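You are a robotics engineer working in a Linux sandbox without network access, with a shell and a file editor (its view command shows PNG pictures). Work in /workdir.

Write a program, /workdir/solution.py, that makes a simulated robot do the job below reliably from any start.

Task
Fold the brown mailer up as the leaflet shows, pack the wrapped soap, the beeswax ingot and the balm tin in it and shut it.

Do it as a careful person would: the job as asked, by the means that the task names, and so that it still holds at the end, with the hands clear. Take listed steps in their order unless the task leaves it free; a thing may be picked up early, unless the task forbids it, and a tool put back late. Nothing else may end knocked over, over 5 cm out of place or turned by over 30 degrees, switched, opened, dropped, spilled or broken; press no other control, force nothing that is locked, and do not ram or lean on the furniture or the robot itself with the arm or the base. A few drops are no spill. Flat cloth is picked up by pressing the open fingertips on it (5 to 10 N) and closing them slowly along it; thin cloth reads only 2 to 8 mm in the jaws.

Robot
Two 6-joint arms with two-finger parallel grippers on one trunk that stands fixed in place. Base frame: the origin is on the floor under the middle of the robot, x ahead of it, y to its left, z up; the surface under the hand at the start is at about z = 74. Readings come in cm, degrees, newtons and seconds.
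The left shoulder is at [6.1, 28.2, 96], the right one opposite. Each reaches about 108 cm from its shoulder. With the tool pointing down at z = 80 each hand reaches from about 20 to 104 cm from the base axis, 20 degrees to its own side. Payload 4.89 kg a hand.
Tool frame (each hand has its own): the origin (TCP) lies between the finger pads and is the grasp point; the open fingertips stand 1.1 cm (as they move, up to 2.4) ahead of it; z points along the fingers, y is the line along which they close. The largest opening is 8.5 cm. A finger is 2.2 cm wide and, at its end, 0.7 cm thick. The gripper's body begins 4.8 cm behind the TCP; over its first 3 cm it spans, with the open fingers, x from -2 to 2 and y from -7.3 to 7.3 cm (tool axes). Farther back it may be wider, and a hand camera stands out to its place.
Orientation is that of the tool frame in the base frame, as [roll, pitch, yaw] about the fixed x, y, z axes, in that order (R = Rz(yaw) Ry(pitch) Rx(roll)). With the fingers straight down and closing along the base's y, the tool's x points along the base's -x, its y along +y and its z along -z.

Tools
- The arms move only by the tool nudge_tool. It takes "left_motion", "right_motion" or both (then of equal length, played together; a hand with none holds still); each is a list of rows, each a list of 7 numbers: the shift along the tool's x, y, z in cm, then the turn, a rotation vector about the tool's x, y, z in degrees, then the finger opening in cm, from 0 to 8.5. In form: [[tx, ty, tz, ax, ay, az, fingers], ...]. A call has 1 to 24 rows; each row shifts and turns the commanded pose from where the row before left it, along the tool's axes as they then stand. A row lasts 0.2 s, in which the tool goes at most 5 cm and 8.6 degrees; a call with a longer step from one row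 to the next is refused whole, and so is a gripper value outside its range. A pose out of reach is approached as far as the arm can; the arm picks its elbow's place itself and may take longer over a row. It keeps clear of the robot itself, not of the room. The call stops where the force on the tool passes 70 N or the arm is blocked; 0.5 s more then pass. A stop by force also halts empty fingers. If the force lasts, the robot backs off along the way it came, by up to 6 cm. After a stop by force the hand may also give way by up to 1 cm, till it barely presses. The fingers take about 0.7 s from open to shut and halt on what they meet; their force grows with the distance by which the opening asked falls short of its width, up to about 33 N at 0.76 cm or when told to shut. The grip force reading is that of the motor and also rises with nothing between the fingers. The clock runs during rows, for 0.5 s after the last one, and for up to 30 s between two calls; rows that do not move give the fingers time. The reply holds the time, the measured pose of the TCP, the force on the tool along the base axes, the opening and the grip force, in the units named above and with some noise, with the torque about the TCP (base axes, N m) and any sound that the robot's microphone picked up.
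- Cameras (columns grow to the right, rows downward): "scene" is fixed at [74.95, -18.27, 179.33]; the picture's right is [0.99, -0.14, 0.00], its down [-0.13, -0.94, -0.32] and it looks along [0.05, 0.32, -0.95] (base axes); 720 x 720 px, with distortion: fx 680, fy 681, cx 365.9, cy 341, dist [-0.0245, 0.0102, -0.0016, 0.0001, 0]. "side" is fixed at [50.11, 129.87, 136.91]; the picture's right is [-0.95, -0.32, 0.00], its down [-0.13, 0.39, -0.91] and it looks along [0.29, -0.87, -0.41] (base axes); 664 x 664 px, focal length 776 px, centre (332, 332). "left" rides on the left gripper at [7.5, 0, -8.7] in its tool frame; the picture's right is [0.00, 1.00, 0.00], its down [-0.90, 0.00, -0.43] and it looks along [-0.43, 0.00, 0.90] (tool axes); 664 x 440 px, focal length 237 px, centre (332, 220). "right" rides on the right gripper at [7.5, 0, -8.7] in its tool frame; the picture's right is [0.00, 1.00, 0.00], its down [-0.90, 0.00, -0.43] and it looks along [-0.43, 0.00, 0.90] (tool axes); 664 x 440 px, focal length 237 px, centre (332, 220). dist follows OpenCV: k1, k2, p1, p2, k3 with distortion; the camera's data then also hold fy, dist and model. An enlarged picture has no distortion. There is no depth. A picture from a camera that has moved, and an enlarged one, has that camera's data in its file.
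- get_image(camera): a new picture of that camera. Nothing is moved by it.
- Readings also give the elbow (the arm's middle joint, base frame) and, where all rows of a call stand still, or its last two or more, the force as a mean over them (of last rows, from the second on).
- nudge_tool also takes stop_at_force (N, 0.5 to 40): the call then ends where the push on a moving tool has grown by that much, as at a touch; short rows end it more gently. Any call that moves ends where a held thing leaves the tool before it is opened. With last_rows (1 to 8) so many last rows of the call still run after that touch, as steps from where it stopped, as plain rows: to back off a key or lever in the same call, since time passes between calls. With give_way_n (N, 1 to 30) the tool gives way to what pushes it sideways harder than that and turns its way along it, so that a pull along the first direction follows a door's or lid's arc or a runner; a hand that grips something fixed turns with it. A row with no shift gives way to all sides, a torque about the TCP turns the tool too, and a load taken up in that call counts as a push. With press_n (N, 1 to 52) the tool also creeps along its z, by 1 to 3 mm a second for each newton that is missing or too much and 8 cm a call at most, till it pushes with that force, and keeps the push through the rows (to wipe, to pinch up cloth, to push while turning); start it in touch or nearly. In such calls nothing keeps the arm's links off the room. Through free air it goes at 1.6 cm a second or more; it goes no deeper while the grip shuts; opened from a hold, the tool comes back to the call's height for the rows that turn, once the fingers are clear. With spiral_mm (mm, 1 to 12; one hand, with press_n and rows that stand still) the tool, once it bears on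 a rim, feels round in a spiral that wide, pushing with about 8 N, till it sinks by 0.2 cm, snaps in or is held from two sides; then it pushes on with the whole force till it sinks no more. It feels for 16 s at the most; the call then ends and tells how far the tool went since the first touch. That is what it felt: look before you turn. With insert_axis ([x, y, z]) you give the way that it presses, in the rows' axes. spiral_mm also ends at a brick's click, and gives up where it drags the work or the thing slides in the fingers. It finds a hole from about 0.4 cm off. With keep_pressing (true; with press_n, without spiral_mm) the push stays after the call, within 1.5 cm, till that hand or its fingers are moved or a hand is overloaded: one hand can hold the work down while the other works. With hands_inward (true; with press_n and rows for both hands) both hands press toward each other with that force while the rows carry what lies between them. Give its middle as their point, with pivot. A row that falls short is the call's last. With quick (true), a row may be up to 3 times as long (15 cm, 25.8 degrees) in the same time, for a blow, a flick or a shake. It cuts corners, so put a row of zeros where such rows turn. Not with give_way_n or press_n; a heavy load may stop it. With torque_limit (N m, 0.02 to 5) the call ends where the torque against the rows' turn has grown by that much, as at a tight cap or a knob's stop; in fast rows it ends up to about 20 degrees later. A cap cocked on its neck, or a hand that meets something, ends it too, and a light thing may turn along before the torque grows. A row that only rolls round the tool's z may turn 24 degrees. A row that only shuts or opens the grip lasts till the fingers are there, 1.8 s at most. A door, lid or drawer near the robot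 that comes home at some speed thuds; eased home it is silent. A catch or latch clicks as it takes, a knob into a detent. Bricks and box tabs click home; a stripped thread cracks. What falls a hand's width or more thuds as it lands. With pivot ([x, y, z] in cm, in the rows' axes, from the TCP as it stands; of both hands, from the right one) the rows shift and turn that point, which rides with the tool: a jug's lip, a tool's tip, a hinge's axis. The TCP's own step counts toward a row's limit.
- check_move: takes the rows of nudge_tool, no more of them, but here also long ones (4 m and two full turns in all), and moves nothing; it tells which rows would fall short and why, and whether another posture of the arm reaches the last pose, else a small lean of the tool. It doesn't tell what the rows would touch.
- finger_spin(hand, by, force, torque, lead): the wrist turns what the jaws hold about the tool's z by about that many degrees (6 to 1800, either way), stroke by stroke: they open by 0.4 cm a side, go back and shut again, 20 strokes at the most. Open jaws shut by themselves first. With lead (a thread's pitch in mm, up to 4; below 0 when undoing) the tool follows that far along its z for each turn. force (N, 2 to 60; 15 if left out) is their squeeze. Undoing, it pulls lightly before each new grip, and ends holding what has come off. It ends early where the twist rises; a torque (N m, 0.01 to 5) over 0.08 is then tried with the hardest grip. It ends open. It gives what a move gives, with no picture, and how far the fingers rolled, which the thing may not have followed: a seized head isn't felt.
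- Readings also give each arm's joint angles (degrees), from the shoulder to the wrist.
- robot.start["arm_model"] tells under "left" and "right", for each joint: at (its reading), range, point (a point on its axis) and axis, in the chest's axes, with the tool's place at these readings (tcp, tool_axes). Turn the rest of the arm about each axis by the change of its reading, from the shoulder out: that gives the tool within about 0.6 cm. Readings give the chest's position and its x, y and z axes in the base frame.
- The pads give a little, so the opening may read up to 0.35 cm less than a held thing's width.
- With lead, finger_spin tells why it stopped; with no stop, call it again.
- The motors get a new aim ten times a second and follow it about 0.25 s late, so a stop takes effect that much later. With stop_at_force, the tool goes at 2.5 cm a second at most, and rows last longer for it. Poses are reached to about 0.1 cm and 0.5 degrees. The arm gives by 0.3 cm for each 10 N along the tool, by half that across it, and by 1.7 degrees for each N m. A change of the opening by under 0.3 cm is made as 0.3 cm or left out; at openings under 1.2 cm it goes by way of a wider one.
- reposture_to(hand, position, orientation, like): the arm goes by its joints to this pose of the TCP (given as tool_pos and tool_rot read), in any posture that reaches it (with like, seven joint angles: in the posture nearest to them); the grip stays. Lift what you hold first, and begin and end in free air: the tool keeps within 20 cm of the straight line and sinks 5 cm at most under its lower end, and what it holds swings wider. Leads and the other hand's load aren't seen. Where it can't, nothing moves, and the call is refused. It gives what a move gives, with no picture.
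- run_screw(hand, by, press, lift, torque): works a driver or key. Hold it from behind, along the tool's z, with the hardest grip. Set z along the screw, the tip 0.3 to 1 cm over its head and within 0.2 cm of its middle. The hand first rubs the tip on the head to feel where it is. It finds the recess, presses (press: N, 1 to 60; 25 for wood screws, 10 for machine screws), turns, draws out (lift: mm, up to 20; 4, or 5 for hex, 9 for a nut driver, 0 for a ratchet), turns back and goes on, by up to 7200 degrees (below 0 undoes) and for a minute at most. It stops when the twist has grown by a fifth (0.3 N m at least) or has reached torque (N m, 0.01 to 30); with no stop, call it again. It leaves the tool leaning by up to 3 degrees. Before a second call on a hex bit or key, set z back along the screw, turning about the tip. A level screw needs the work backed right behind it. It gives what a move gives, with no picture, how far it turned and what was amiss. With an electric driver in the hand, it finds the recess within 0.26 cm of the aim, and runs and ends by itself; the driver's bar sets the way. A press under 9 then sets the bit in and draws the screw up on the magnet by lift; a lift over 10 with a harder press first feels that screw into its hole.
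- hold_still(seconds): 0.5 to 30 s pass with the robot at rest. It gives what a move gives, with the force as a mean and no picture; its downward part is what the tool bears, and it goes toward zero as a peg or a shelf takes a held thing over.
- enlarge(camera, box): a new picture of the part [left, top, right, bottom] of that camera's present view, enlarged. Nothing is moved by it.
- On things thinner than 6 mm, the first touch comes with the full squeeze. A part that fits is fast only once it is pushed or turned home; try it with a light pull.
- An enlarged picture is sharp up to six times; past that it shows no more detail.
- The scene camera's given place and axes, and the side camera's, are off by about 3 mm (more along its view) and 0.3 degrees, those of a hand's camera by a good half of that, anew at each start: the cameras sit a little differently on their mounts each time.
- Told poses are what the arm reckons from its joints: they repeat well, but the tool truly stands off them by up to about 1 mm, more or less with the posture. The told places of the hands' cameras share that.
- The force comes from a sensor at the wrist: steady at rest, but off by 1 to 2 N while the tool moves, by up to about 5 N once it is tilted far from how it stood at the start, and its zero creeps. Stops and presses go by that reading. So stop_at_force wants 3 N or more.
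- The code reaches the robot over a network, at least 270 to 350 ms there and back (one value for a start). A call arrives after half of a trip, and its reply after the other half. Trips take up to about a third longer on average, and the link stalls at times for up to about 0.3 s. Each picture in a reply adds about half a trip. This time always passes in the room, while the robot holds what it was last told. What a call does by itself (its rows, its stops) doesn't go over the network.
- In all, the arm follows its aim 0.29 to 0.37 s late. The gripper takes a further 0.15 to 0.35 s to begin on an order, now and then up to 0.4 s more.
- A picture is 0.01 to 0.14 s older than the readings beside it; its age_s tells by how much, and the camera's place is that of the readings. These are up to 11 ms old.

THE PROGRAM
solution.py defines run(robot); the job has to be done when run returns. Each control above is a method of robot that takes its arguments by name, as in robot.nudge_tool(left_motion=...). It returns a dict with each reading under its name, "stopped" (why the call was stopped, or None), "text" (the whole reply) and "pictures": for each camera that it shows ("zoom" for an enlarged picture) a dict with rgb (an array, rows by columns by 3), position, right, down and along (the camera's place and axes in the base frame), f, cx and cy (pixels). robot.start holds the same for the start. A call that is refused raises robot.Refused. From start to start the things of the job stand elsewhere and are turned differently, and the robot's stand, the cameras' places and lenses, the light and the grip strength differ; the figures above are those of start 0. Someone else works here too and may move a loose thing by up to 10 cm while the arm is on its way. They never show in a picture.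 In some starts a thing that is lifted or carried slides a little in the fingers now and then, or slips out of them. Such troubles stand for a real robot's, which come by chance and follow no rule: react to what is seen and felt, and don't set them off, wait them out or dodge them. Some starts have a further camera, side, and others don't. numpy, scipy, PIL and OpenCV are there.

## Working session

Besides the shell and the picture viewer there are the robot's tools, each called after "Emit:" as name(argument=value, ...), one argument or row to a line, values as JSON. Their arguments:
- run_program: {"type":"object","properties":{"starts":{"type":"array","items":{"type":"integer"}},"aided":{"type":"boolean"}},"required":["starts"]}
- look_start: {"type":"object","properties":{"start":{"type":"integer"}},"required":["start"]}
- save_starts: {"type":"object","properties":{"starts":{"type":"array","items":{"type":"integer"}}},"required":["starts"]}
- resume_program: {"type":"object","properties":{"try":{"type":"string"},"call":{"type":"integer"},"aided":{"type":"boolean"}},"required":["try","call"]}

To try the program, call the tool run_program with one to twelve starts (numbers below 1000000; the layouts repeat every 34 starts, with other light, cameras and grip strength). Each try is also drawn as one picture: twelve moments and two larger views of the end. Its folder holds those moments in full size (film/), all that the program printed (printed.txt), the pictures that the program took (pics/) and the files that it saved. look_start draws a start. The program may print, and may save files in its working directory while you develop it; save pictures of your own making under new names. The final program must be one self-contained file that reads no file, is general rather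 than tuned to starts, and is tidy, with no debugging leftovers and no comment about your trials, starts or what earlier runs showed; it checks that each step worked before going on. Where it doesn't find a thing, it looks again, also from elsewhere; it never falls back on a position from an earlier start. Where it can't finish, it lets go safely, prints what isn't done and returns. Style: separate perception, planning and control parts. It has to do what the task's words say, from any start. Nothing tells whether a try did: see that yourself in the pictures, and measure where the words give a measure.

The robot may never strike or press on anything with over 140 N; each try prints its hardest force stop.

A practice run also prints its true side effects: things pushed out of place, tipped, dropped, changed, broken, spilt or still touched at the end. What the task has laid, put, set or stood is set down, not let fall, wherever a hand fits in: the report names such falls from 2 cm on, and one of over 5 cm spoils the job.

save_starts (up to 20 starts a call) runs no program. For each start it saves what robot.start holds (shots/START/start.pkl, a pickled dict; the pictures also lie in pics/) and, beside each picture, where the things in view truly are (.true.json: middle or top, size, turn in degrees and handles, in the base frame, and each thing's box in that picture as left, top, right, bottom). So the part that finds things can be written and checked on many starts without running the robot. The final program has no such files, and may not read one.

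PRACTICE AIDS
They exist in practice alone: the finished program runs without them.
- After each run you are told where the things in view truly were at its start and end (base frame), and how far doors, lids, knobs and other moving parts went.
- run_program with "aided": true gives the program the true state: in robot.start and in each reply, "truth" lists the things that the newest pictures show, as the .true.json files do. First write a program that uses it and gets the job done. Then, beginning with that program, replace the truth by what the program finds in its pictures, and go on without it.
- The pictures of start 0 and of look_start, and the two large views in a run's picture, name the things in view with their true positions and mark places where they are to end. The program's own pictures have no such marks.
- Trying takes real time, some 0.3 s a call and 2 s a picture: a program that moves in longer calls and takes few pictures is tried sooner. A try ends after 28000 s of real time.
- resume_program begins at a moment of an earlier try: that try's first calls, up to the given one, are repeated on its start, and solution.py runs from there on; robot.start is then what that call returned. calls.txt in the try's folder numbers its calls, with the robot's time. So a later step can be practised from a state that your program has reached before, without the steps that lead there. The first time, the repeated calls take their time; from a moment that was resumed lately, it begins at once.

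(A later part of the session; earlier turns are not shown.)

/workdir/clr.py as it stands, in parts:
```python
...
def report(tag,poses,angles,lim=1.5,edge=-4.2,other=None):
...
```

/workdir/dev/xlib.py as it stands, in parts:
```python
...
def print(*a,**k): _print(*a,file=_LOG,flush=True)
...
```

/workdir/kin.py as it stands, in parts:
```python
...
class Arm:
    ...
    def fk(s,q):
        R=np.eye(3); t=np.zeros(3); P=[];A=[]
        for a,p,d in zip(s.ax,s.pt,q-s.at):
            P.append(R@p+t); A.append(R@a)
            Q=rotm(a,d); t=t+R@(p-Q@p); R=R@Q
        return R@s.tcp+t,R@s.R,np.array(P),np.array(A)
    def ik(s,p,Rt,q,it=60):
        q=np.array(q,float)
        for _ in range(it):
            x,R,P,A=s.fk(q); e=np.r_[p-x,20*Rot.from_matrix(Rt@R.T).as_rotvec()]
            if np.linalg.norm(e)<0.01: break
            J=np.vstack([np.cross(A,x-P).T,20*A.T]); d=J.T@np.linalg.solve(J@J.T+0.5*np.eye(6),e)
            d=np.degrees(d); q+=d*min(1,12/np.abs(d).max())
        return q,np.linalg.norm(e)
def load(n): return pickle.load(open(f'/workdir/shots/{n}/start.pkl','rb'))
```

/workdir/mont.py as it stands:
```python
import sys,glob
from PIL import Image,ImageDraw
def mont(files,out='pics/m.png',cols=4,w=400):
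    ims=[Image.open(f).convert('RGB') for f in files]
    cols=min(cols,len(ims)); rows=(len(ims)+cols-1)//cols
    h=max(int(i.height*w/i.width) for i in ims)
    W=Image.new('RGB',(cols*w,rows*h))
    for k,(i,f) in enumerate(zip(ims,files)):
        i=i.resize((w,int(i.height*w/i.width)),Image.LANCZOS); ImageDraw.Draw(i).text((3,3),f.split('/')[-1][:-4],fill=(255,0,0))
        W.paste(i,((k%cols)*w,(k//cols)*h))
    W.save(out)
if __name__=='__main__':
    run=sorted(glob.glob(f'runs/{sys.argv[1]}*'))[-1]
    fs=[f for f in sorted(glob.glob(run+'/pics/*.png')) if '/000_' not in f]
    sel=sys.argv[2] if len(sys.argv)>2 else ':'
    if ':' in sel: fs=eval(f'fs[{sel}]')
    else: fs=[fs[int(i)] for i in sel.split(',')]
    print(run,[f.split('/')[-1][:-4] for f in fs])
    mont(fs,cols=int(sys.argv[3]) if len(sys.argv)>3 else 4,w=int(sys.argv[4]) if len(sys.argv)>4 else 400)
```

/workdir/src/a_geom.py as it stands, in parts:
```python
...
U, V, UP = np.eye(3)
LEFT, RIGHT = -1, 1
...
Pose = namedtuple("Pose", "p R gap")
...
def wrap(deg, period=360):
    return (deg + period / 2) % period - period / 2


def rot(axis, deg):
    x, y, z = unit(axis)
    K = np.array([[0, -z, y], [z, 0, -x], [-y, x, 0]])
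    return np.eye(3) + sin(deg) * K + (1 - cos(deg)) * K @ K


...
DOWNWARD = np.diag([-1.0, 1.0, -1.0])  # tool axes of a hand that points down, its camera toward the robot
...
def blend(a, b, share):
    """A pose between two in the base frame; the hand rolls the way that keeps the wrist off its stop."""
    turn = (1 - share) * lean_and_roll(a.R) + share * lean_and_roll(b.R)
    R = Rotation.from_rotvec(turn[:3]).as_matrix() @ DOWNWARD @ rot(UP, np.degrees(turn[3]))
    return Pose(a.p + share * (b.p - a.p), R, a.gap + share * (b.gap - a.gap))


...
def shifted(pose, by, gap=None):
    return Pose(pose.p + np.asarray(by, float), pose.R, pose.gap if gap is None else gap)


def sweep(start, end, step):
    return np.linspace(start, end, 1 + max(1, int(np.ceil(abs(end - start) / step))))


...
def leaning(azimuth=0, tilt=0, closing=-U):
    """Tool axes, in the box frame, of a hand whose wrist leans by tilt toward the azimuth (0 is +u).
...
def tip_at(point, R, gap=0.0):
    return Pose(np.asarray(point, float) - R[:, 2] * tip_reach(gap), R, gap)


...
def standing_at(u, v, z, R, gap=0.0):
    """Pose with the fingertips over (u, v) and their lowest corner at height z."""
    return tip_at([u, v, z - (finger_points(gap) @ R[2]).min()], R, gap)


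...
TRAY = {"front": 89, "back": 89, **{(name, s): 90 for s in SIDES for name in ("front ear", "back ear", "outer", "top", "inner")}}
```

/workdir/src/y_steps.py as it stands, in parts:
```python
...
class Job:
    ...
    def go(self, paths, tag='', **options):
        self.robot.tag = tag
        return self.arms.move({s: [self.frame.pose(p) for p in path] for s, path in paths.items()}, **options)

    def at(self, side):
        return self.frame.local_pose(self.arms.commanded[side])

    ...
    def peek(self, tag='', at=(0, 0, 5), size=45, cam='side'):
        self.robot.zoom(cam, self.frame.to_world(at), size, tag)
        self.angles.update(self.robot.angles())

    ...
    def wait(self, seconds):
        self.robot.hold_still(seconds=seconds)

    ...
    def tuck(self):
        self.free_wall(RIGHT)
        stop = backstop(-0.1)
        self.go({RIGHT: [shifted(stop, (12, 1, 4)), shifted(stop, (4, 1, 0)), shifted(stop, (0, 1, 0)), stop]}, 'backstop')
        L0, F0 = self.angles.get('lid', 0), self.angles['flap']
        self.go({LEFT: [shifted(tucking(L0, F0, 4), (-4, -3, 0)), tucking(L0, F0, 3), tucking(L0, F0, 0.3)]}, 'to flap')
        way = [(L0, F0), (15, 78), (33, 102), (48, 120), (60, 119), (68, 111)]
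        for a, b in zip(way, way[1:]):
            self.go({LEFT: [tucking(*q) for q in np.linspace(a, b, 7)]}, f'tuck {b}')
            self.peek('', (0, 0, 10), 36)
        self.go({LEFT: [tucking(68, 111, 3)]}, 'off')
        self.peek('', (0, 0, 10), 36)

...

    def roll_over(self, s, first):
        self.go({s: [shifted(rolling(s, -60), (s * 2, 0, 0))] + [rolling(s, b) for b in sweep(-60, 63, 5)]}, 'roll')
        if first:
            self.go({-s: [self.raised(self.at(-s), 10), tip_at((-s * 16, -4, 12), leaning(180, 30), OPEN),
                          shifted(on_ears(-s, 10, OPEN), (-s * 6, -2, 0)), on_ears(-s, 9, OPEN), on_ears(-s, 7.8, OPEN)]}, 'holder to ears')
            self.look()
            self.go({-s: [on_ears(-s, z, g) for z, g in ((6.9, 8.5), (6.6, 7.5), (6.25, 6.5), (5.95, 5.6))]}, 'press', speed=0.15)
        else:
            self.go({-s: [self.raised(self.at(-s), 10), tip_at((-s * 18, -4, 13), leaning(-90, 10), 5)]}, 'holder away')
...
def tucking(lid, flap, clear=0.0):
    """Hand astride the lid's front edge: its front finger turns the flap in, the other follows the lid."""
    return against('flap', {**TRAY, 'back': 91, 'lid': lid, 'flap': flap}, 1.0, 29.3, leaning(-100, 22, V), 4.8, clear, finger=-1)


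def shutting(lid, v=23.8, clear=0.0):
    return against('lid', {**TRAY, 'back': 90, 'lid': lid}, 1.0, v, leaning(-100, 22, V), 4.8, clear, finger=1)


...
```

```bash
cd /workdir; python3 - <<'E'
s=open('src/y_steps.py').read()
old=s[s.index('        self.go({LEFT: [shifted(tucking(L0'):s.index('    def roll_over(')]
new='''        self.go({LEFT: [shifted(tucking(L0, F0, 5), (-4, -3, 0)), tucking(L0, F0, 3), tucking(L0, F0, 0.3)]}, 'to flap')
        way = [(L0, F0), (15, 75), (33, 98), (48, 112), (60, 115), (67, 110)]
        for a, b in zip(way, way[1:]):
            self.go({LEFT: [tucking(*q) for q in np.linspace(a, b, 7)]}, f'tuck {b}')
            self.peek('', (0, 0, 10), 36)

    def shut(self):
        self.go({LEFT: [shutting(a, v) for a, v in ((68, 22.5), (69, 23.3), (72, 23.8), (76, 23.8))]}, 'shut', speed=0.5)
        self.peek('', (0, 0, 6), 30)
        self.go({LEFT: [shutting(a) for a in sweep(76, 88, 3)]}, 'shut')
        self.peek('', (0, 0, 6), 30)
        self.go({LEFT: [shutting(95)]}, 'home', speed=0.2, stop_at_force=10)
        self.wait(7)
        self.peek('', (0, 0, 6), 30)
        self.go({LEFT: [shutting(90, clear=2), shifted(shutting(90, clear=10), (-18, 0, 0))], RIGHT: [shifted(self.at(RIGHT), (1, 1.5, 0)), shifted(self.at(RIGHT), (14, 0, 10))]}, 'clear')
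        self.peek('', (0, 0, 6), 30)

'''
open('src/y_steps.py','w').write(s.replace(old,new))
E
./mk e23
```

```text
(no output)
```

Emit:
resume_program(
  try="039_start33",
  call=170,
  aided=true,
)

```text
start 33: the program ran to its end; ended at 484 s after 26 calls; force stops 0; side effects: none; picture: runs/043_start33/film.png
truly, at the start (base frame, cm): brown mailer middle [73.3, 28.8, 74.1], turned -97.0 degrees; wrapped soap middle [89.6, -13.8, 75.8], turned -15.0 degrees; brown mailer inside top [73.7, 28.8, 74.3], turned -97.0 degrees; beeswax ingot middle [87.5, -21.7, 75.7], turned -15.0 degrees; balm tin middle [85.5, -29.7, 75.7], turned -15.0 degrees; brown mailer front wall middle [63.6, 30.0, 74.1], turned to 0.0 degrees (shut 90.0, open 0.0); brown mailer right front ear middle [62.2, 17.2, 74.1], turned to -0.0 degrees (shut 90.0, open 0.0); brown mailer right outer wall middle [71.7, 15.2, 74.1], turned to 0.0 degrees (shut 90.0, open 0.0); brown mailer right wall top middle [71.3, 11.5, 74.1], turned to 0.0 degrees (shut 90.0, open 0.0); brown mailer back wall middle [83.0, 27.7, 74.1], turned to -0.0 degrees (shut 90.0, open 0.0); brown mailer right inner wall middle [70.8, 7.8, 74.1], turned to 0.0 degrees (shut 90.0, open 0.0); brown mailer left front ear middle [65.2, 42.8, 74.1], turned to -0.0 degrees (shut 90.0, open 0.0); brown mailer right back ear middle [81.4, 14.9, 74.1], turned to 0.0 degrees (shut 90.0, open 0.0); brown mailer left outer wall middle [74.9, 42.5, 74.1], turned to 0.0 degrees (shut 90.0, open 0.0); brown mailer left wall top middle [75.3, 46.2, 74.1], turned to 0.0 degrees (shut 90.0, open 0.0); brown mailer left back ear middle [84.4, 40.5, 74.1], turned to 0.0 degrees (shut 90.0, open 0.0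)
truly, at the end (base frame, cm): brown mailer middle [69.3, 22.1, 74.1], turned -92.0 degrees; wrapped soap middle [89.6, -13.8, 75.8], turned -15.0 degrees; brown mailer inside top [69.7, 22.1, 74.3], turned -92.0 degrees; beeswax ingot middle [87.5, -21.7, 75.7], turned -15.0 degrees; balm tin middle [85.5, -29.7, 75.7], turned -15.0 degrees; brown mailer left wall top middle [69.6, 32.1, 81.0], turned to 87.9 degrees (shut 90.0, open 0.0); brown mailer left front ear middle [66.1, 32.2, 77.5], turned to 89.6 degrees (shut 90.0, open 0.0); brown mailer left lid wing middle [69.6, 31.3, 78.2], turned to 89.1 degrees (shut 90.0, open 0.0); brown mailer left outer wall middle [69.6, 32.5, 77.6], turned to 89.6 degrees (shut 90.0, open 0.0); brown mailer left inner wall middle [69.6, 31.7, 77.6], turned to 91.5 degrees (shut 90.0, open 0.0); brown mailer right wall top middle [68.9, 12.1, 81.0], turned to 83.3 degrees (shut 90.0, open 0.0); brown mailer right back ear middle [72.4, 12.0, 77.4], turned to 89.6 degrees (shut 90.0, open 0.0); brown mailer right outer wall middle [68.9, 11.8, 77.6], turned to 89.6 degrees (shut 90.0, open 0.0); brown mailer right lid wing middle [69.0, 12.9, 78.2], turned to 89.2 degrees (shut 90.0, open 0.0); brown mailer right inner wall middle [69.0, 12.5, 77.7], turned to 96.1 degrees (shut 90.0, open 0.0); brown mailer lid middle [69.3, 22.1, 80.7], turned to 91.1 degrees (shut 90.0, open 0.0)
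truly, parts that move: brown mailer front wall turns from 90 (shut) to 0 (open) degrees: 0 at the start, 0 to 89.6 on the way, 89.3 at the end; brown mailer right front ear turns from 90 (shut) to 0 (open) degrees: -0 at the start, -0 to 89.6 on the way, 89.6 at the end; brown mailer right outer wall turns from 90 (shut) to 0 (open) degrees: 0 at the start, 0 to 89.9 on the way, 89.6 at the end; brown mailer right wall top turns from 90 (shut) to 0 (open) degrees: 0 at the start, 0 to 84.5 on the way, 83.3 at the end; brown mailer back wall turns from 90 (shut) to 0 (open) degrees: -0 at the start, -0 to 91.1 on the way, 91 at the end; brown mailer right inner wall turns from 90 (shut) to 0 (open) degrees: 0 at the start, 0 to 96.1 on the way, 96.1 at the end; brown mailer left front ear turns from 90 (shut) to 0 (open) degrees: -0 at the start, -0 to 89.6 on the way, 89.6 at the end; brown mailer right back ear turns from 90 (shut) to 0 (open) degrees: 0 at the start, 0 to 89.6 on the way, 89.6 at the end
```

```bash
cd /workdir; ./lg 043; python3 mont.py 043 3: 4 400
```

```text
/workdir/runs/043_start33
[1] resume LOOK scene ([69.4, 22.2, 74.1], -90.0, 0) Rfear=89.6 Rtop=84.5 Rinner=95.9 Router=89.9 Rbear=89.6 flap=55.1 Rwing=86.7 front=89.6 back=89.2 Lwing=88.5
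[2] free wall t=430.6 | r [16.16 -4.49 13.38] F[ 0.3 -0.9 0.2] g3.25/0 p34
[3] backstop t=434.6 | r [7.05 7.55 4.92] F[0.5 1.1 0.6] g0.0/24 p16
[4] to flap t=437.5 | l [ 0.91 5.94 23.19] F[0.4 0.8 0.9] g4.84/0 p5
[5] tuck (15, 75) t=439.8 | l [ 0.91 1.42 20.2 ] F[1.5 0.8 3.1] g4.84/0 p6
[6] LOOK side ([69.1, 22.1, 74.1], -91.0, 0) flap=74.1 Rbear=89.6 Rtop=83.3 Rwing=86.7 Rinner=96.0 Router=89.6 back=91.1 lid=14.5 Rfear=89.6 Lwing=88.4 front=89.6
[7] LOOK side ([69.1, 22.1, 74.1], -91.0, 0) flap=74.2 Rbear=89.6 Rtop=83.3 Rwing=86.7 Rinner=96.0 Router=89.6 back=91.1 lid=14.4 Rfear=89.6 Lwing=88.4 front=89.6
[8] tuck (33, 98) t=443.1 | l [ 0.94 -1.34 16. ] F[ 0.1 -0.7 4.4] g4.96/0 p6
[9] LOOK side ([69.0, 22.1, 74.1], -91.0, 0) flap=99.3 Rbear=89.6 lid=30.5 Rtop=83.3 Rinner=96.0 Router=89.6 Rwing=86.7 back=91.1 Rfear=89.6 Lwing=88.4 front=89.6
[10] tuck (48, 112) t=445.8 | l [ 0.89 -2.3 12.72] F[-0.6 -2.4 4. ] g4.87/2 p6
[11] LOOK side ([69.6, 22.1, 74.1], -92.0, 0) flap=105.3 Rbear=89.6 lid=47.0 Rtop=83.3 Rinner=96.0 Router=89.6 Rwing=88.2 back=91.1 front=89.6 Lwing=88.4 Rfear=89.6
[12] tuck (60, 115) t=449.6 | l [ 0.88 -2.92 10.29] F[ 0.2 -2. 2.9] g4.93/2 p6
[13] LOOK side ([69.6, 22.2, 74.1], -92.0, 0) flap=107.6 lid=59.0 Rbear=89.6 Rtop=83.3 Rinner=96.0 Router=89.6 Rwing=88.5 front=89.6 back=91.1 Lwing=88.5 Rfear=89.6
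[14] tuck (67, 110) t=453.1 | l [ 0.87 -3.31 8.89] F[-0.4 -2.2 2.6] g4.87/2 p6
[15] LOOK side ([69.6, 22.1, 74.1], -92.0, 0) flap=104.0 lid=69.2 Rbear=89.6 front=89.6 Rtop=83.3 Rinner=96.0 Rwing=88.7 Router=89.6 back=91.1 Lwing=88.7 Rfear=89.6
[16] shut t=456.2 | l [ 0.94 -6.03 8.92] F[-0. 1.1 3. ] g4.84/1 p6
[17] LOOK side ([69.5, 22.1, 74.3], -92.0, 1) flap=101.6 Rbear=89.6 front=89.5 lid=74.0 Rtop=83.3 Rinner=96.1 Router=89.6 Rwing=88.8 back=91.1 Rfear=89.6 Lwing=88.8
[18] shut t=458.6 | l [ 0.98 -6.41 6.71] F[0.9 0.1 3.5] g4.79/1 p7
[19] LOOK side ([69.3, 22.1, 74.1], -92.0, 0) flap=93.5 front=89.4 Rbear=89.6 lid=86.0 Rtop=83.3 Rwing=89.0 Rinner=96.1 Router=89.6 back=91.1 Rfear=89.6 Lfear=89.6
[20] home t=461.4 | l [ 0.98 -6.44 5.73] F[ 0.8 -0.6 9.8] g4.87/3 p7
[21] t=469.2 | l [ 0.98 -6.43 5.72] F[ 0.4 -0.1 9.6] g4.87/2 p7
[22] LOOK side ([69.3, 22.1, 74.1], -92.0, 0) front=89.3 flap=88.5 Rbear=89.6 lid=91.2 Rtop=83.3 Rwing=89.2 Rinner=96.1 Router=89.6 back=91.0 Rfear=89.6 Lfear=89.6
[23] clear t=471.8 | l [-17.01 -6.36 16.33] F[1.1 1.1 1. ] g4.79/0 p-15 | r [20.98 7.66 14.98] F[0.3 0.6 0.1] g0.0/24 p6
[24] LOOK side ([69.3, 22.1, 74.1], -92.0, 0) Ltop=87.9 Lfear=89.6 Lwing=89.1 Louter=89.6 Linner=91.5 Rtop=83.3 Rbear=89.6 Router=89.6 Rwing=89.2 Rinner=96.1 lid=91.1
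[25] t=483.1 
[26] LOOK scene ([69.3, 22.1, 74.1], -92.0, 0) Ltop=87.9 Lfear=89.6 Lwing=89.1 Louter=89.6 Linner=91.5 Rtop=83.3 Rbear=89.6 Router=89.6 Rwing=89.2 Rinner=96.1 lid=91.1
runs/043_start33 ['219_zoom', '221_zoom', '223_zoom', '225_zoom', '228_zoom', '230_zoom', '232_zoom', '235_zoom', '237_zoom', '240_scene']
```

View /workdir/pics/m.png

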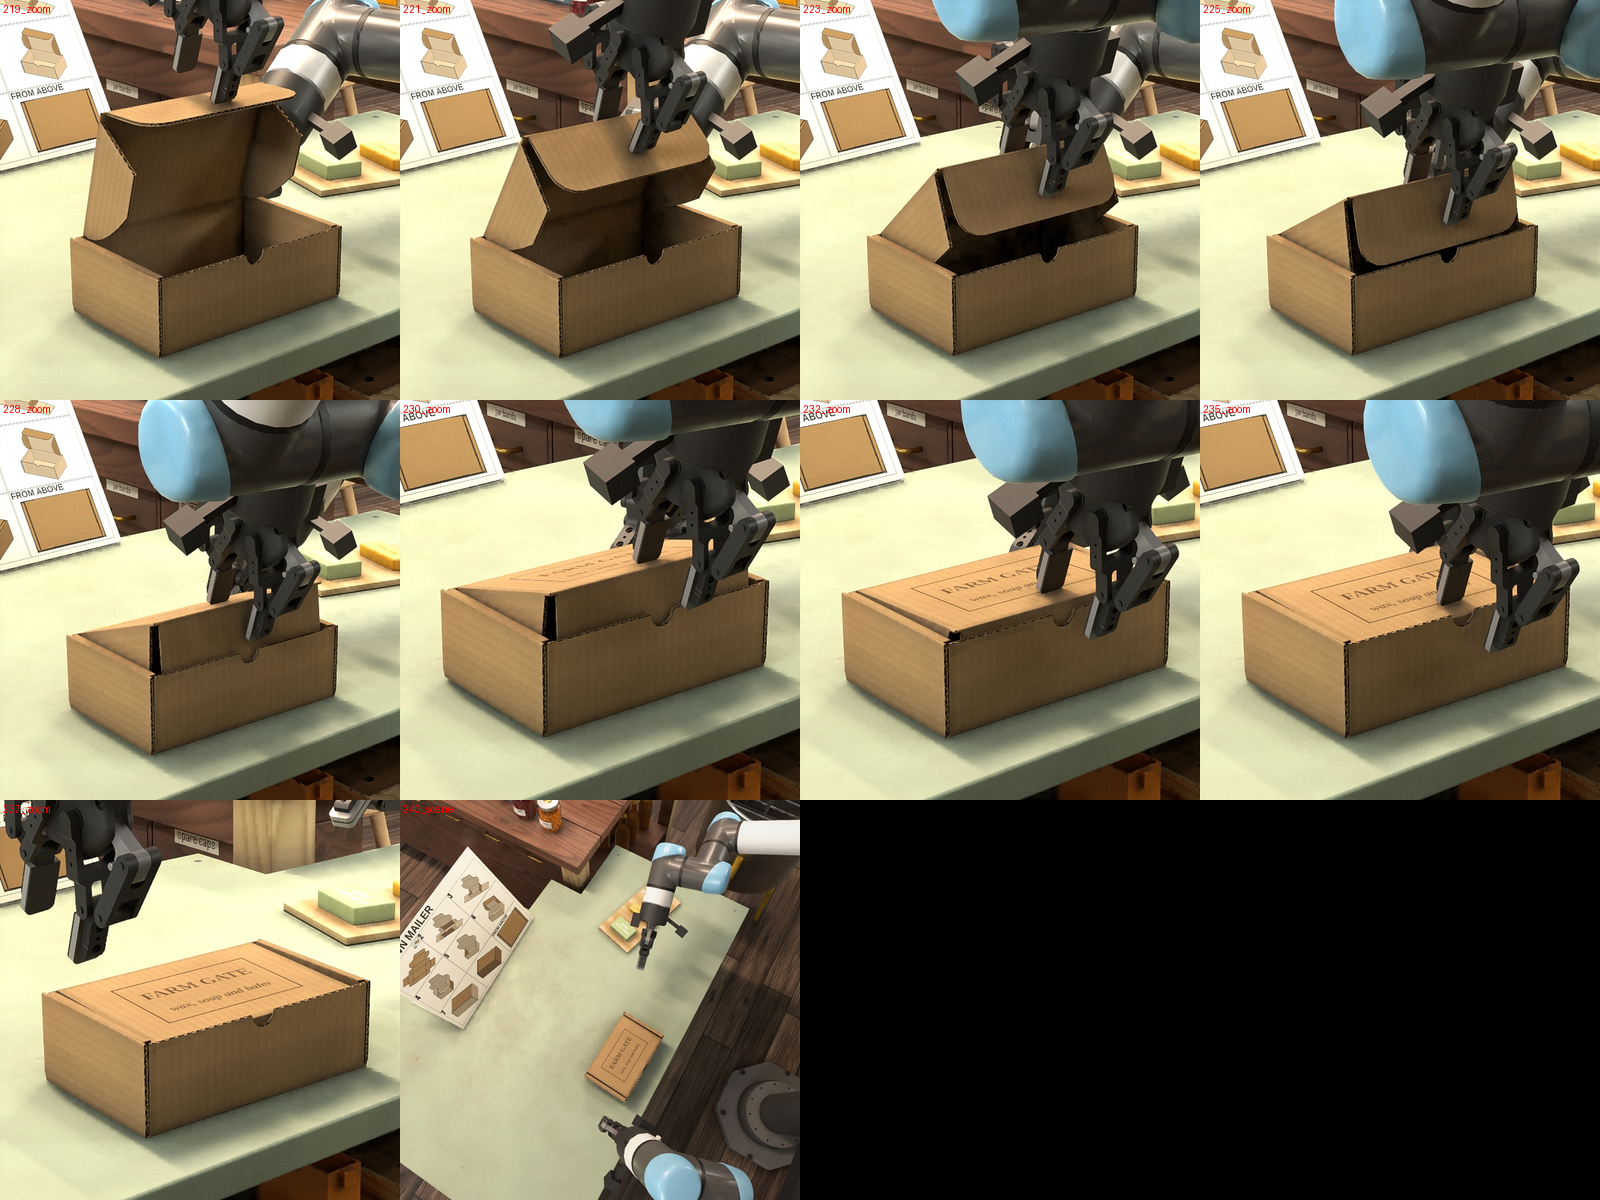

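```bash
cd /workdir; python3 - <<'E'
import json
L=json.load(open('layouts.json'))
print(type(L), L[0] if isinstance(L,list) else list(L.items())[0])
import glob
print(json.dumps(json.load(open(glob.glob('shots/33/pics/*scene.true.json')[0])))[:2500])
E
cat kin.py
```

```text
<class 'dict'> ('0', {'o': [72.7, 29.3], 'yaw': -112.0, 'b': [87.8, -9.7], 'byaw': 167.0})
{"time_s": 0.0, "things": [{"name": "brown mailer", "centre": [73.3, 28.8, 74.1], "size": [20.6, 12.8, 0.3], "yaw": -97.0, "tilt": 0, "foot_top_z": [74.0, 74.3], "box": [287, 414, 406, 569]}, {"name": "wrapped soap", "centre": [89.6, -13.8, 75.8], "size": [7.4, 4.8, 1.9], "yaw": -15.0, "tilt": 0, "foot_top_z": [74.9, 76.8], "box": [378, 209, 426, 255]}, {"name": "brown mailer inside", "top": [73.7, 28.8, 74.3], "size": [16.2, 10.1], "yaw": -97.0}, {"name": "beeswax ingot", "centre": [87.5, -21.7, 75.7], "size": [8.0, 3.2, 1.6], "yaw": -15.0, "tilt": 0, "foot_top_z": [74.9, 76.5], "box": [412, 184, 455, 224]}, {"name": "balm tin", "centre": [85.5, -29.7, 75.7], "size": [5.0, 5.0, 1.7], "yaw": -15.0, "tilt": 0, "foot_top_z": [74.9, 76.6], "box": [449, 162, 477, 190]}, {"name": "brown mailer front wall", "centre": [63.6, 30.0, 74.1], "moves": "turns", "axis": [0.12, 0.99, 0.0], "pivot": [66.9, 29.6, 74.1], "now": 0.0, "shut_open": [90.0, 0.0], "box": [354, 485, 461, 596]}, {"name": "brown mailer right front ear", "centre": [62.2, 17.2, 74.1], "handles": [[62.3, 14.8, 74.1]], "moves": "turns", "axis": [-0.99, 0.12, 0.0], "pivot": [62.3, 20.1, 74.1], "now": -0.0, "shut_open": [90.0, 0.0]}, {"name": "brown mailer right outer wall", "centre": [71.7, 15.2, 74.1], "moves": "turns", "axis": [-0.99, 0.12, 0.0], "pivot": [72.1, 18.6, 74.1], "now": 0.0, "shut_open": [90.0, 0.0], "box": [367, 382, 412, 430]}, {"name": "brown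 mailer right wall top", "centre": [71.3, 11.5, 74.1], "moves": "turns", "axis": [-0.99, 0.12, 0.0], "pivot": [71.3, 11.8, 74.1], "now": 0.0, "shut_open": [90.0, 0.0], "box": [393, 381, 415, 399]}, {"name": "brown mailer back wall", "centre": [83.0, 27.7, 74.1], "moves": "turns", "axis": [-0.12, -0.99, 0.0], "pivot": [79.6, 28.1, 74.1], "now": -0.0, "shut_open": [90.0, 0.0], "box": [256, 392, 365, 516]}, {"name": "brown mailer right inner wall", "centre": [70.8, 7.8, 74.1], "handles": [[70.5, 5.3, 74.1]], "moves": "turns", "axis": [-0.99, 0.12, 0.0], "pivot": [71.2, 11.2, 74.1], "now": 0.0, "shut_open": [90.0, 0.0], "box": [395, 351, 452, 395]}, {"name": "brown mailer left front ear", "centre": [65.2, 42.8, 74.1], "handles": [[65.8, 45.0, 74.1]], "moves": "turns", "axis": [0.99, -0.12, 0.0], "pivot": [64.6, 39.9, 74.1], "now": -0.0, "shut_open": [90.0, 0.0], "box": [333, 569, 387, 622]}, {"name": "brown mailer right back ear", "centre": [81.4, 14.9, 74.1], "handles": [[80.7, 12.7, 74.1]], "moves": "turns", "axis": [-0.99, 0.12, 0.0], "pivot": [81.9, 
import numpy as np, pickle
from scipy.spatial.transform import Rotation as Rot
np.set_printoptions(precision=1, suppress=True, linewidth=200)
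def rotm(a,deg):
    a=np.asarray(a,float); t=np.radians(deg); K=np.array([[0,-a[2],a[1]],[a[2],0,-a[0]],[-a[1],a[0],0]])
    return np.eye(3)+np.sin(t)*K+(1-np.cos(t))*K@K
class Arm:
    def __init__(s,start,h):
        m=start['arm_model'][h]; k=[0,1,3,4,5,6]
        C=np.array(start['chest axes'],float).T; o=np.array(start['chest position'],float)
        s.at=np.array(m['at'])[k]; s.ax=[C@np.array(m['axis'][i])/np.linalg.norm(m['axis'][i]) for i in k]; s.pt=[o+C@m['point'][i] for i in k]
        s.tcp=o+C@m['tcp']; s.R=C@np.array(m['tool_axes']).T; s.rng=np.array(m['range'])[k]
        u,_,vt=np.linalg.svd(s.R); s.R=u@vt
    def fk(s,q):
        R=np.eye(3); t=np.zeros(3); P=[];A=[]
        for a,p,d in zip(s.ax,s.pt,q-s.at):
            P.append(R@p+t); A.append(R@a)
            Q=rotm(a,d); t=t+R@(p-Q@p); R=R@Q
        return R@s.tcp+t,R@s.R,np.array(P),np.array(A)
    def ik(s,p,Rt,q,it=60):
        q=np.array(q,float)
        for _ in range(it):
            x,R,P,A=s.fk(q); e=np.r_[p-x,20*Rot.from_matrix(Rt@R.T).as_rotvec()]
            if np.linalg.norm(e)<0.01: break
            J=np.vstack([np.cross(A,x-P).T,20*A.T]); d=J.T@np.linalg.solve(J@J.T+0.5*np.eye(6),e)
            d=np.degrees(d); q+=d*min(1,12/np.abs(d).max())
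        return q,np.linalg.norm(e)
def load(n): return pickle.load(open(f'/workdir/shots/{n}/start.pkl','rb'))
```

```bash
cd /workdir; cat > /tmp/w.py <<'E'
exec(open('/workdir/clr.py').read())
import json,glob
IT={}
for n in range(34):
    T={}
    for f in glob.glob(f'/workdir/shots/{n}/pics/*.true.json'):
        for t in json.load(open(f))['things']: T[t['name']]=t
    IT[n]={k:T[k] for k in ('wrapped soap','beeswax ingot','balm tin') if k in T}
    out=[]
    for k,t in IT[n].items():
        c=np.array(t['centre']); best=None
        for flip in (0,180):
            az=wrap(t['yaw']+flip)   # camera side
            R=rot(UP,az-180)@rot(V,-18)@DOWNWARD
            p=tip_at(c,R,5)
            A=ARM[RIGHT]; q=A.at; s=Pose(*A.fk(q)[:2],0)
            if abs(wrap(az-180))>150: continue
            for f in np.linspace(0,1,8): b=blend(s,shifted(p,UP*6),f); q,e=A.ik(b.p,b.R,q)
            q,e2=A.ik(p.p,p.R,q)
            out.append(f"{k[:4]}{c[:2].round()} r{wrap(az-180):.0f} el{q[2]:.0f} e{max(e,e2):.1f}")
    print(n,' | '.join(out))
print((rot(V,-18)@DOWNWARD))
E
python3 /tmp/w.py
```

```text
0 wrap[ 86. -18.] r-13 el72 e0.0 | bees[ 88. -10.] r-13 el60 e0.0 | balm[90. -2.] r-13 el43 e0.0
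1 wrap[ 95. -14.] r132 el9 e4.3 | wrap[ 95. -14.] r-48 el27 e0.0 | bees[ 89. -20.] r132 el26 e0.0 | bees[ 89. -20.] r-48 el57 e0.0 | balm[ 83. -25.] r132 el54 e0.0 | balm[ 83. -25.] r-48 el76 e0.0
2 wrap[ 93. -11.] r94 el28 e0.0 | wrap[ 93. -11.] r-86 el-2 e2.3 | bees[ 84. -11.] r94 el59 e0.0 | bees[ 84. -11.] r-86 el42 e0.0 | balm[ 76. -12.] r94 el79 e0.0 | balm[ 76. -12.] r-86 el66 e0.0
3 wrap[89. -4.] r-3 el52 e0.0 | bees[ 88. -12.] r-3 el63 e0.0 | balm[ 88. -20.] r-3 el72 e0.0
4 wrap[ 67. -10.] r-103 el78 e0.0 | wrap[ 67. -10.] r77 el100 e0.0 | bees[ 75. -12.] r-103 el63 e0.0 | bees[ 75. -12.] r77 el87 e0.0 | balm[ 83. -13.] r-103 el44 e0.0 | balm[ 83. -13.] r77 el71 e0.0
5 wrap[ 82. -14.] r105 el64 e0.0 | wrap[ 82. -14.] r-75 el60 e0.0 | bees[ 74. -16.] r105 el83 e0.0 | bees[ 74. -16.] r-75 el80 e0.0 | balm[ 66. -18.] r105 el100 e0.0 | balm[ 66. -18.] r-75 el96 e0.0
6 wrap[ 76. -28.] r-50 el93 e0.0 | wrap[ 76. -28.] r130 el76 e0.0 | bees[ 82. -22.] r-50 el77 e0.0 | bees[ 82. -22.] r130 el58 e0.0 | balm[ 88. -17.] r-50 el57 e0.0 | balm[ 88. -17.] r130 el31 e0.0
7 wrap[ 77. -26.] r30 el97 e0.0 | wrap[ 77. -26.] r-150 el61 e0.0 | bees[ 73. -19.] r30 el101 e0.0 | bees[ 73. -19.] r-150 el66 e0.0 | balm[ 69. -12.] r30 el103 e0.0 | balm[ 69. -12.] r-150 el68 e0.0
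8 wrap[ 75. -11.] r-134 el55 e0.0 | wrap[ 75. -11.] r46 el92 e0.0 | bees[ 80. -17.] r-134 el45 e0.0 | bees[ 80. -17.] r46 el84 e0.0 | balm[ 86. -22.] r-134 el27 e0.0 | balm[ 86. -22.] r46 el74 e0.0
9 wrap[ 80. -29.] r21 el94 e0.0 | bees[ 76. -22.] r21 el97 e0.0 | balm[ 74. -14.] r21 el97 e0.0
10 wrap[69. -9.] r-91 el76 e0.0 | wrap[69. -9.] r89 el93 e0.0 | bees[77. -9.] r-91 el58 e0.0 | bees[77. -9.] r89 el77 e0.0 | balm[85. -9.] r-91 el32 e0.0 | balm[85. -9.] r89 el57 e0.0
11 wrap[82. -7.] r113 el54 e0.0 | wrap[82. -7.] r-67 el53 e0.0 | bees[ 74. -11.] r113 el75 e0.0 | bees[ 74. -11.] r-67 el75 e0.0 | balm[ 67. -14.] r113 el93 e0.0 | balm[ 67. -14.] r-67 el92 e0.0
12 wrap[ 83. -18.] r61 el77 e0.0 | wrap[ 83. -18.] r-119 el42 e0.0 | bees[ 76. -14.] r61 el89 e0.0 | bees[ 76. -14.] r-119 el59 e0.0 | balm[ 69. -10.] r61 el100 e0.0 | balm[ 69. -10.] r-119 el70 e0.0
13 wrap[86. -2.] r-14 el55 e0.0 | bees[ 84. -10.] r-14 el70 e0.0 | balm[ 82. -18.] r-14 el82 e0.0
14 wrap[ 74. -25.] r-6 el102 e0.0 | bees[ 75. -16.] r-6 el95 e0.0 | balm[75. -8.] r-6 el87 e0.0
15 wrap[ 75. -20.] r19 el98 e0.0 | bees[ 73. -12.] r19 el97 e0.0 | balm[70. -4.] r19 el94 e0.0
16 wrap[95. -7.] r128 el7 e5.1 | wrap[95. -7.] r-52 el7 e1.1 | bees[ 88. -12.] r128 el26 e0.0 | bees[ 88. -12.] r-52 el49 e0.0 | balm[ 82. -17.] r128 el56 e0.0 | balm[ 82. -17.] r-52 el72 e0.0
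17 wrap[ 78. -19.] r-99 el67 e0.0 | wrap[ 78. -19.] r81 el84 e0.0 | bees[ 86. -21.] r-99 el46 e0.0 | bees[ 86. -21.] r81 el66 e0.0 | balm[ 94. -22.] r-99 el5 e1.3 | balm[ 94. -22.] r81 el42 e0.0
18 wrap[ 71. -14.] r4 el101 e0.0 | bees[ 71. -22.] r4 el106 e0.0 | balm[ 72. -30.] r4 el109 e0.0
19 wrap[83. -2.] r148 el17 e0.0 | wrap[83. -2.] r-32 el56 e0.0 | bees[79. -9.] r148 el50 e0.0 | bees[79. -9.] r-32 el75 e0.0 | balm[ 74. -16.] r148 el68 e0.0 | balm[ 74. -16.] r-32 el91 e0.0
20 wrap[74. -4.] r27 el88 e0.0 | bees[ 78. -12.] r27 el87 e0.0 | balm[ 82. -19.] r27 el85 e0.0
21 wrap[ 93. -16.] r93 el35 e0.0 | wrap[ 93. -16.] r-87 el0 e0.6 | bees[ 84. -17.] r93 el63 e0.0 | bees[ 84. -17.] r-87 el50 e0.0 | balm[ 76. -17.] r93 el82 e0.0 | balm[ 76. -17.] r-87 el72 e0.0
22 wrap[ 79. -24.] r34 el93 e0.0 | wrap[ 79. -24.] r-146 el56 e0.0 | bees[ 74. -17.] r34 el98 e0.0 | bees[ 74. -17.] r-146 el62 e0.0 | balm[ 69. -10.] r34 el101 e0.0 | balm[ 69. -10.] r-146 el66 e0.0
23 wrap[ 86. -19.] r-2 el75 e0.0 | bees[ 86. -11.] r-2 el68 e0.0 | balm[86. -2.] r-2 el57 e0.0
24 wrap[ 77. -30.] r17 el99 e0.0 | bees[ 75. -22.] r17 el100 e0.0 | balm[ 72. -14.] r17 el100 e0.0
25 wrap[ 78. -27.] r13 el97 e0.0 | bees[ 76. -19.] r13 el96 e0.0 | balm[ 74. -11.] r13 el93 e0.0
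26 wrap[ 83. -20.] r80 el73 e0.0 | wrap[ 83. -20.] r-100 el52 e0.0 | bees[ 75. -18.] r80 el89 e0.0 | bees[ 75. -18.] r-100 el71 e0.0 | balm[ 67. -17.] r80 el104 e0.0 | balm[ 67. -17.] r-100 el86 e0.0
27 wrap[ 78. -14.] r1 el88 e0.0 | bees[ 78. -22.] r1 el93 e0.0 | balm[ 78. -31.] r1 el97 e0.0
28 wrap[72. -7.] r-83 el70 e0.0 | wrap[72. -7.] r97 el83 e0.0 | bees[80. -6.] r-83 el48 e0.0 | bees[80. -6.] r97 el64 e0.0 | balm[89. -6.] r-83 el4 e1.0 | balm[89. -6.] r97 el37 e0.0
29 wrap[89. -0.] r82 el35 e0.0 | wrap[89. -0.] r-98 el10 e4.9 | bees[81.  1.] r82 el60 e0.0 | bees[81.  1.] r-98 el14 e0.1 | balm[73.  2.] r82 el77 e0.0 | balm[73.  2.] r-98 el46 e0.0
30 wrap[ 83. -11.] r15 el75 e0.0 | bees[ 86. -19.] r15 el77 e0.0 | balm[ 88. -27.] r15 el76 e0.0
31 wrap[ 73. -25.] r-2 el104 e0.0 | bees[ 73. -17.] r-2 el98 e0.0 | balm[74. -9.] r-2 el91 e0.0
32 wrap[ 89. -22.] r87 el55 e0.0 | wrap[ 89. -22.] r-93 el38 e0.0 | bees[ 81. -22.] r87 el76 e0.0 | bees[ 81. -22.] r-93 el63 e0.0 | balm[ 73. -21.] r87 el93 e0.0 | balm[ 73. -21.] r-93 el81 e0.0
33 wrap[ 90. -14.] r-15 el60 e0.0 | bees[ 88. -22.] r-15 el72 e0.0 | balm[ 86. -30.] r-15 el81 e0.0
[[-1.   0.   0.3]
 [ 0.   1.   0. ]
 [-0.3  0.  -1. ]]
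```

```bash
cd /workdir; cat > /tmp/w.py <<'E'
exec(open('/workdir/clr.py').read())
for tilt in (14,18,22,26):
    R=leaning(-90,tilt)
    print('tilt',tilt)
    for tag,u,v,g in (('soap',-2.2,.4,5.8),('tin',2.2,2.4,6),('tin2',2.2,1.2,6),('ingot',0,-.2,4.2),('push',-3.9,.4,0),('pushtin',2.2,2.4,0)):
        report('  '+tag,[standing_at(u,v,.5,R,g)],TRAY,2.5,edge=-13)
    for v in (-1,0.4,2.4): report(f'  high {v}',[standing_at(2,v,z,R,6) for z in (2,4,6,8,9.5)],TRAY,2.5,edge=-13)
E
python3 /tmp/w.py | sed 's/pad-floor[^;]*;//; s/pad-table[^;]*;//'
```

```text
tilt 14
  soap   link-Linner 1.0@0; link-Ltop 1.1@0; link-Lfront ear 1.5@0; link-Louter 1.7@0; link-Lback ear 1.8@0; cam-front 2.1@0; body-front 2.3@0; link-floor 2.4@0; conn-lid 2.4@0
  tin  conn-lid 0.4@0;  link-Rinner 0.9@0; link-Rtop 1.0@0; link-Rback ear 1.5@0; link-Rfront ear 1.6@0; link-Router 1.6@0; cam-front 1.7@0; link-floor 2.4@0
  tin2   link-Rinner 0.9@0; link-Rtop 1.0@0; link-Rfront ear 1.5@0; link-Rback ear 1.6@0; link-Router 1.6@0; conn-lid 1.6@0; cam-front 1.9@0; link-floor 2.4@0
  ingot   body-front 2.1@0; link-floor 2.4@0
  push   link-Linner 0.9@0; link-Ltop 0.9@0; link-Louter 1.4@0; link-Lfront ear 1.7@0; body-Ltop 2.2@0; body-Linner 2.3@0; link-floor 2.4@0; body-front 2.5@0
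  pushtin   conn-lid 0.5@0; cam-front 2.1@0; link-Rtop 2.1@0; link-Rinner 2.2@0; link-floor 2.4@0
  high -1 link-Rinner 1.3@0; link-Rtop 1.5@0;  link-Rfront ear 1.7@0;  link-Router 2.0@0; link-front 2.1@0
  high 0.4 link-Rinner 1.3@0; link-Rtop 1.5@0;  link-Rfront ear 1.9@0;  link-Router 2.0@0; conn-lid 2.4@0
  high 2.4 conn-lid 0.4@0; conn-flap 0.5@3; link-Rinner 1.3@0; link-Rtop 1.5@0;   link-Router 2.0@0; link-Rback ear 2.1@0; link-Rfront ear 2.4@0
tilt 18
  soap   link-Linner 1.0@0; link-Ltop 1.1@0; link-Lfront ear 1.5@0; link-Louter 1.6@0; body-front 1.7@0; cam-front 1.9@0; link-Lback ear 1.9@0; link-floor 2.4@0
  tin   link-Rinner 0.9@0; link-Rtop 1.0@0; cam-front 1.2@0; conn-lid 1.3@0; link-Rback ear 1.5@0; link-Rfront ear 1.5@0; link-Router 1.6@0; link-floor 2.4@0
  tin2   link-Rinner 0.9@0; link-Rtop 1.0@0; link-Rfront ear 1.5@0; link-Router 1.6@0; cam-front 1.6@0; link-Rback ear 1.7@0; body-front 2.4@0; link-floor 2.4@0; conn-lid 2.5@0
  ingot   body-front 1.5@0; link-front 2.1@0; cam-front 2.3@0; link-floor 2.4@0
  push   link-Linner 0.8@0; link-Ltop 0.8@0; link-Louter 1.3@0; link-Lfront ear 1.5@0; body-front 1.9@0; body-Ltop 2.0@0; body-Linner 2.0@0; cam-front 2.3@0; link-floor 2.4@0; body-Lfront ear 2.4@0; body-Louter 2.5@0
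  pushtin   conn-lid 1.4@0; cam-front 1.7@0; link-Rinner 2.0@0; link-Rtop 2.0@0; link-floor 2.4@0
  high -1 link-Rinner 1.3@0; link-Rtop 1.5@0;  link-Rfront ear 1.7@0; link-front 1.8@0;  link-Router 2.0@0
  high 0.4 link-Rinner 1.3@0; link-Rtop 1.5@0;  link-Rfront ear 1.8@0;  link-Router 2.0@0
  high 2.4 conn-lid 1.3@0; link-Rinner 1.3@0; conn-flap 1.4@3; link-Rtop 1.5@0;   link-Router 2.0@0; link-Rback ear 2.2@0; link-Rfront ear 2.3@0
tilt 22
  soap   link-Linner 1.0@0; link-Ltop 1.1@0; body-front 1.2@0; link-Lfront ear 1.4@0; cam-front 1.6@0; link-Louter 1.6@0; link-front 2.1@0; link-Lback ear 2.1@0; link-floor 2.3@0
  tin   cam-front 0.8@0; link-Rinner 0.9@0; link-Rtop 1.0@0; link-Rfront ear 1.5@0; link-Rback ear 1.5@0; link-Router 1.6@0; conn-lid 2.1@0; link-floor 2.3@0
  tin2   link-Rinner 0.9@0; link-Rtop 1.0@0; cam-front 1.3@0; link-Rfront ear 1.4@0; link-Router 1.6@0; link-Rback ear 1.8@0; body-front 1.8@0; link-floor 2.3@0
  ingot   body-front 1.0@0; link-front 1.5@0; cam-front 2.2@0; link-floor 2.3@0
  push   link-Linner 0.7@0; link-Ltop 0.8@0; link-Lfront ear 1.2@0; link-Louter 1.2@0; body-front 1.4@0; body-Linner 1.8@0; body-Ltop 1.8@0; cam-front 2.1@0; link-front 2.1@0; body-Lfront ear 2.2@0; link-floor 2.3@0; body-Louter 2.3@0
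  pushtin   cam-front 1.4@0; link-Rinner 1.9@0; link-Rtop 1.9@0; link-floor 2.3@0; conn-lid 2.3@0; link-Router 2.5@0
  high -1 link-Rinner 1.3@0; link-front 1.4@0; link-Rtop 1.4@0;  link-Rfront ear 1.7@0; link-Router 2.0@0;  body-front 2.2@0
  high 0.4 link-Rinner 1.3@0; link-Rtop 1.4@0;  link-Rfront ear 1.7@0; link-Router 2.0@0;  body-front 2.4@0
  high 2.4 link-Rinner 1.3@0; link-Rtop 1.4@0;  link-Router 2.0@0;  link-Rfront ear 2.1@0; conn-lid 2.2@0; cam-front 2.2@0; link-Rback ear 2.3@0; conn-flap 2.3@3
tilt 26
  soap   body-front 0.5@0; link-Linner 1.0@0; link-Ltop 1.0@0; link-Lfront ear 1.3@0; cam-front 1.4@0; link-front 1.6@0; link-Louter 1.6@0; link-Lback ear 2.3@0; link-floor 2.3@0
  tin   cam-front 0.6@0; link-Rinner 0.9@0; link-Rtop 0.9@0; link-Rfront ear 1.5@0; link-Router 1.5@0; link-Rback ear 1.6@0; body-front 2.3@0; link-floor 2.3@0
  tin2   link-Rinner 0.9@0; link-Rtop 0.9@0; cam-front 1.0@0; body-front 1.3@0; link-Rfront ear 1.3@0; link-Router 1.5@0; link-Rback ear 1.8@0; link-front 2.3@0; link-floor 2.3@0
  ingot   body-front 0.7@0; link-front 1.0@0; cam-front 1.9@0; link-floor 2.3@0
  push   link-Linner 0.6@0; link-Ltop 0.6@0; body-front 0.8@0; link-Lfront ear 1.1@0; link-Louter 1.1@0; link-front 1.5@0; body-Linner 1.6@0; body-Ltop 1.6@0; cam-front 1.9@0; body-Lfront ear 2.0@0; body-Louter 2.2@0; link-floor 2.3@0
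  pushtin   cam-front 1.0@0; link-Rinner 1.8@0; link-Rtop 1.8@0; link-floor 2.3@0; body-front 2.3@0; link-Router 2.4@0; link-Rfront ear 2.5@0
  high -1 link-front 1.0@0; link-Rinner 1.3@0; link-Rtop 1.4@0;  link-Rfront ear 1.7@0; link-Router 2.0@0;  body-front 2.0@0
  high 0.4 link-Rinner 1.3@0; link-Rtop 1.4@0;  link-Rfront ear 1.7@0; body-front 1.9@0; link-Router 2.0@0;  link-front 2.2@0
  high 2.4 link-Rinner 1.3@0; link-Rtop 1.4@0;  cam-front 1.8@0; link-Rfront ear 1.9@0; link-Router 2.0@0;  link-Rback ear 2.4@0
```

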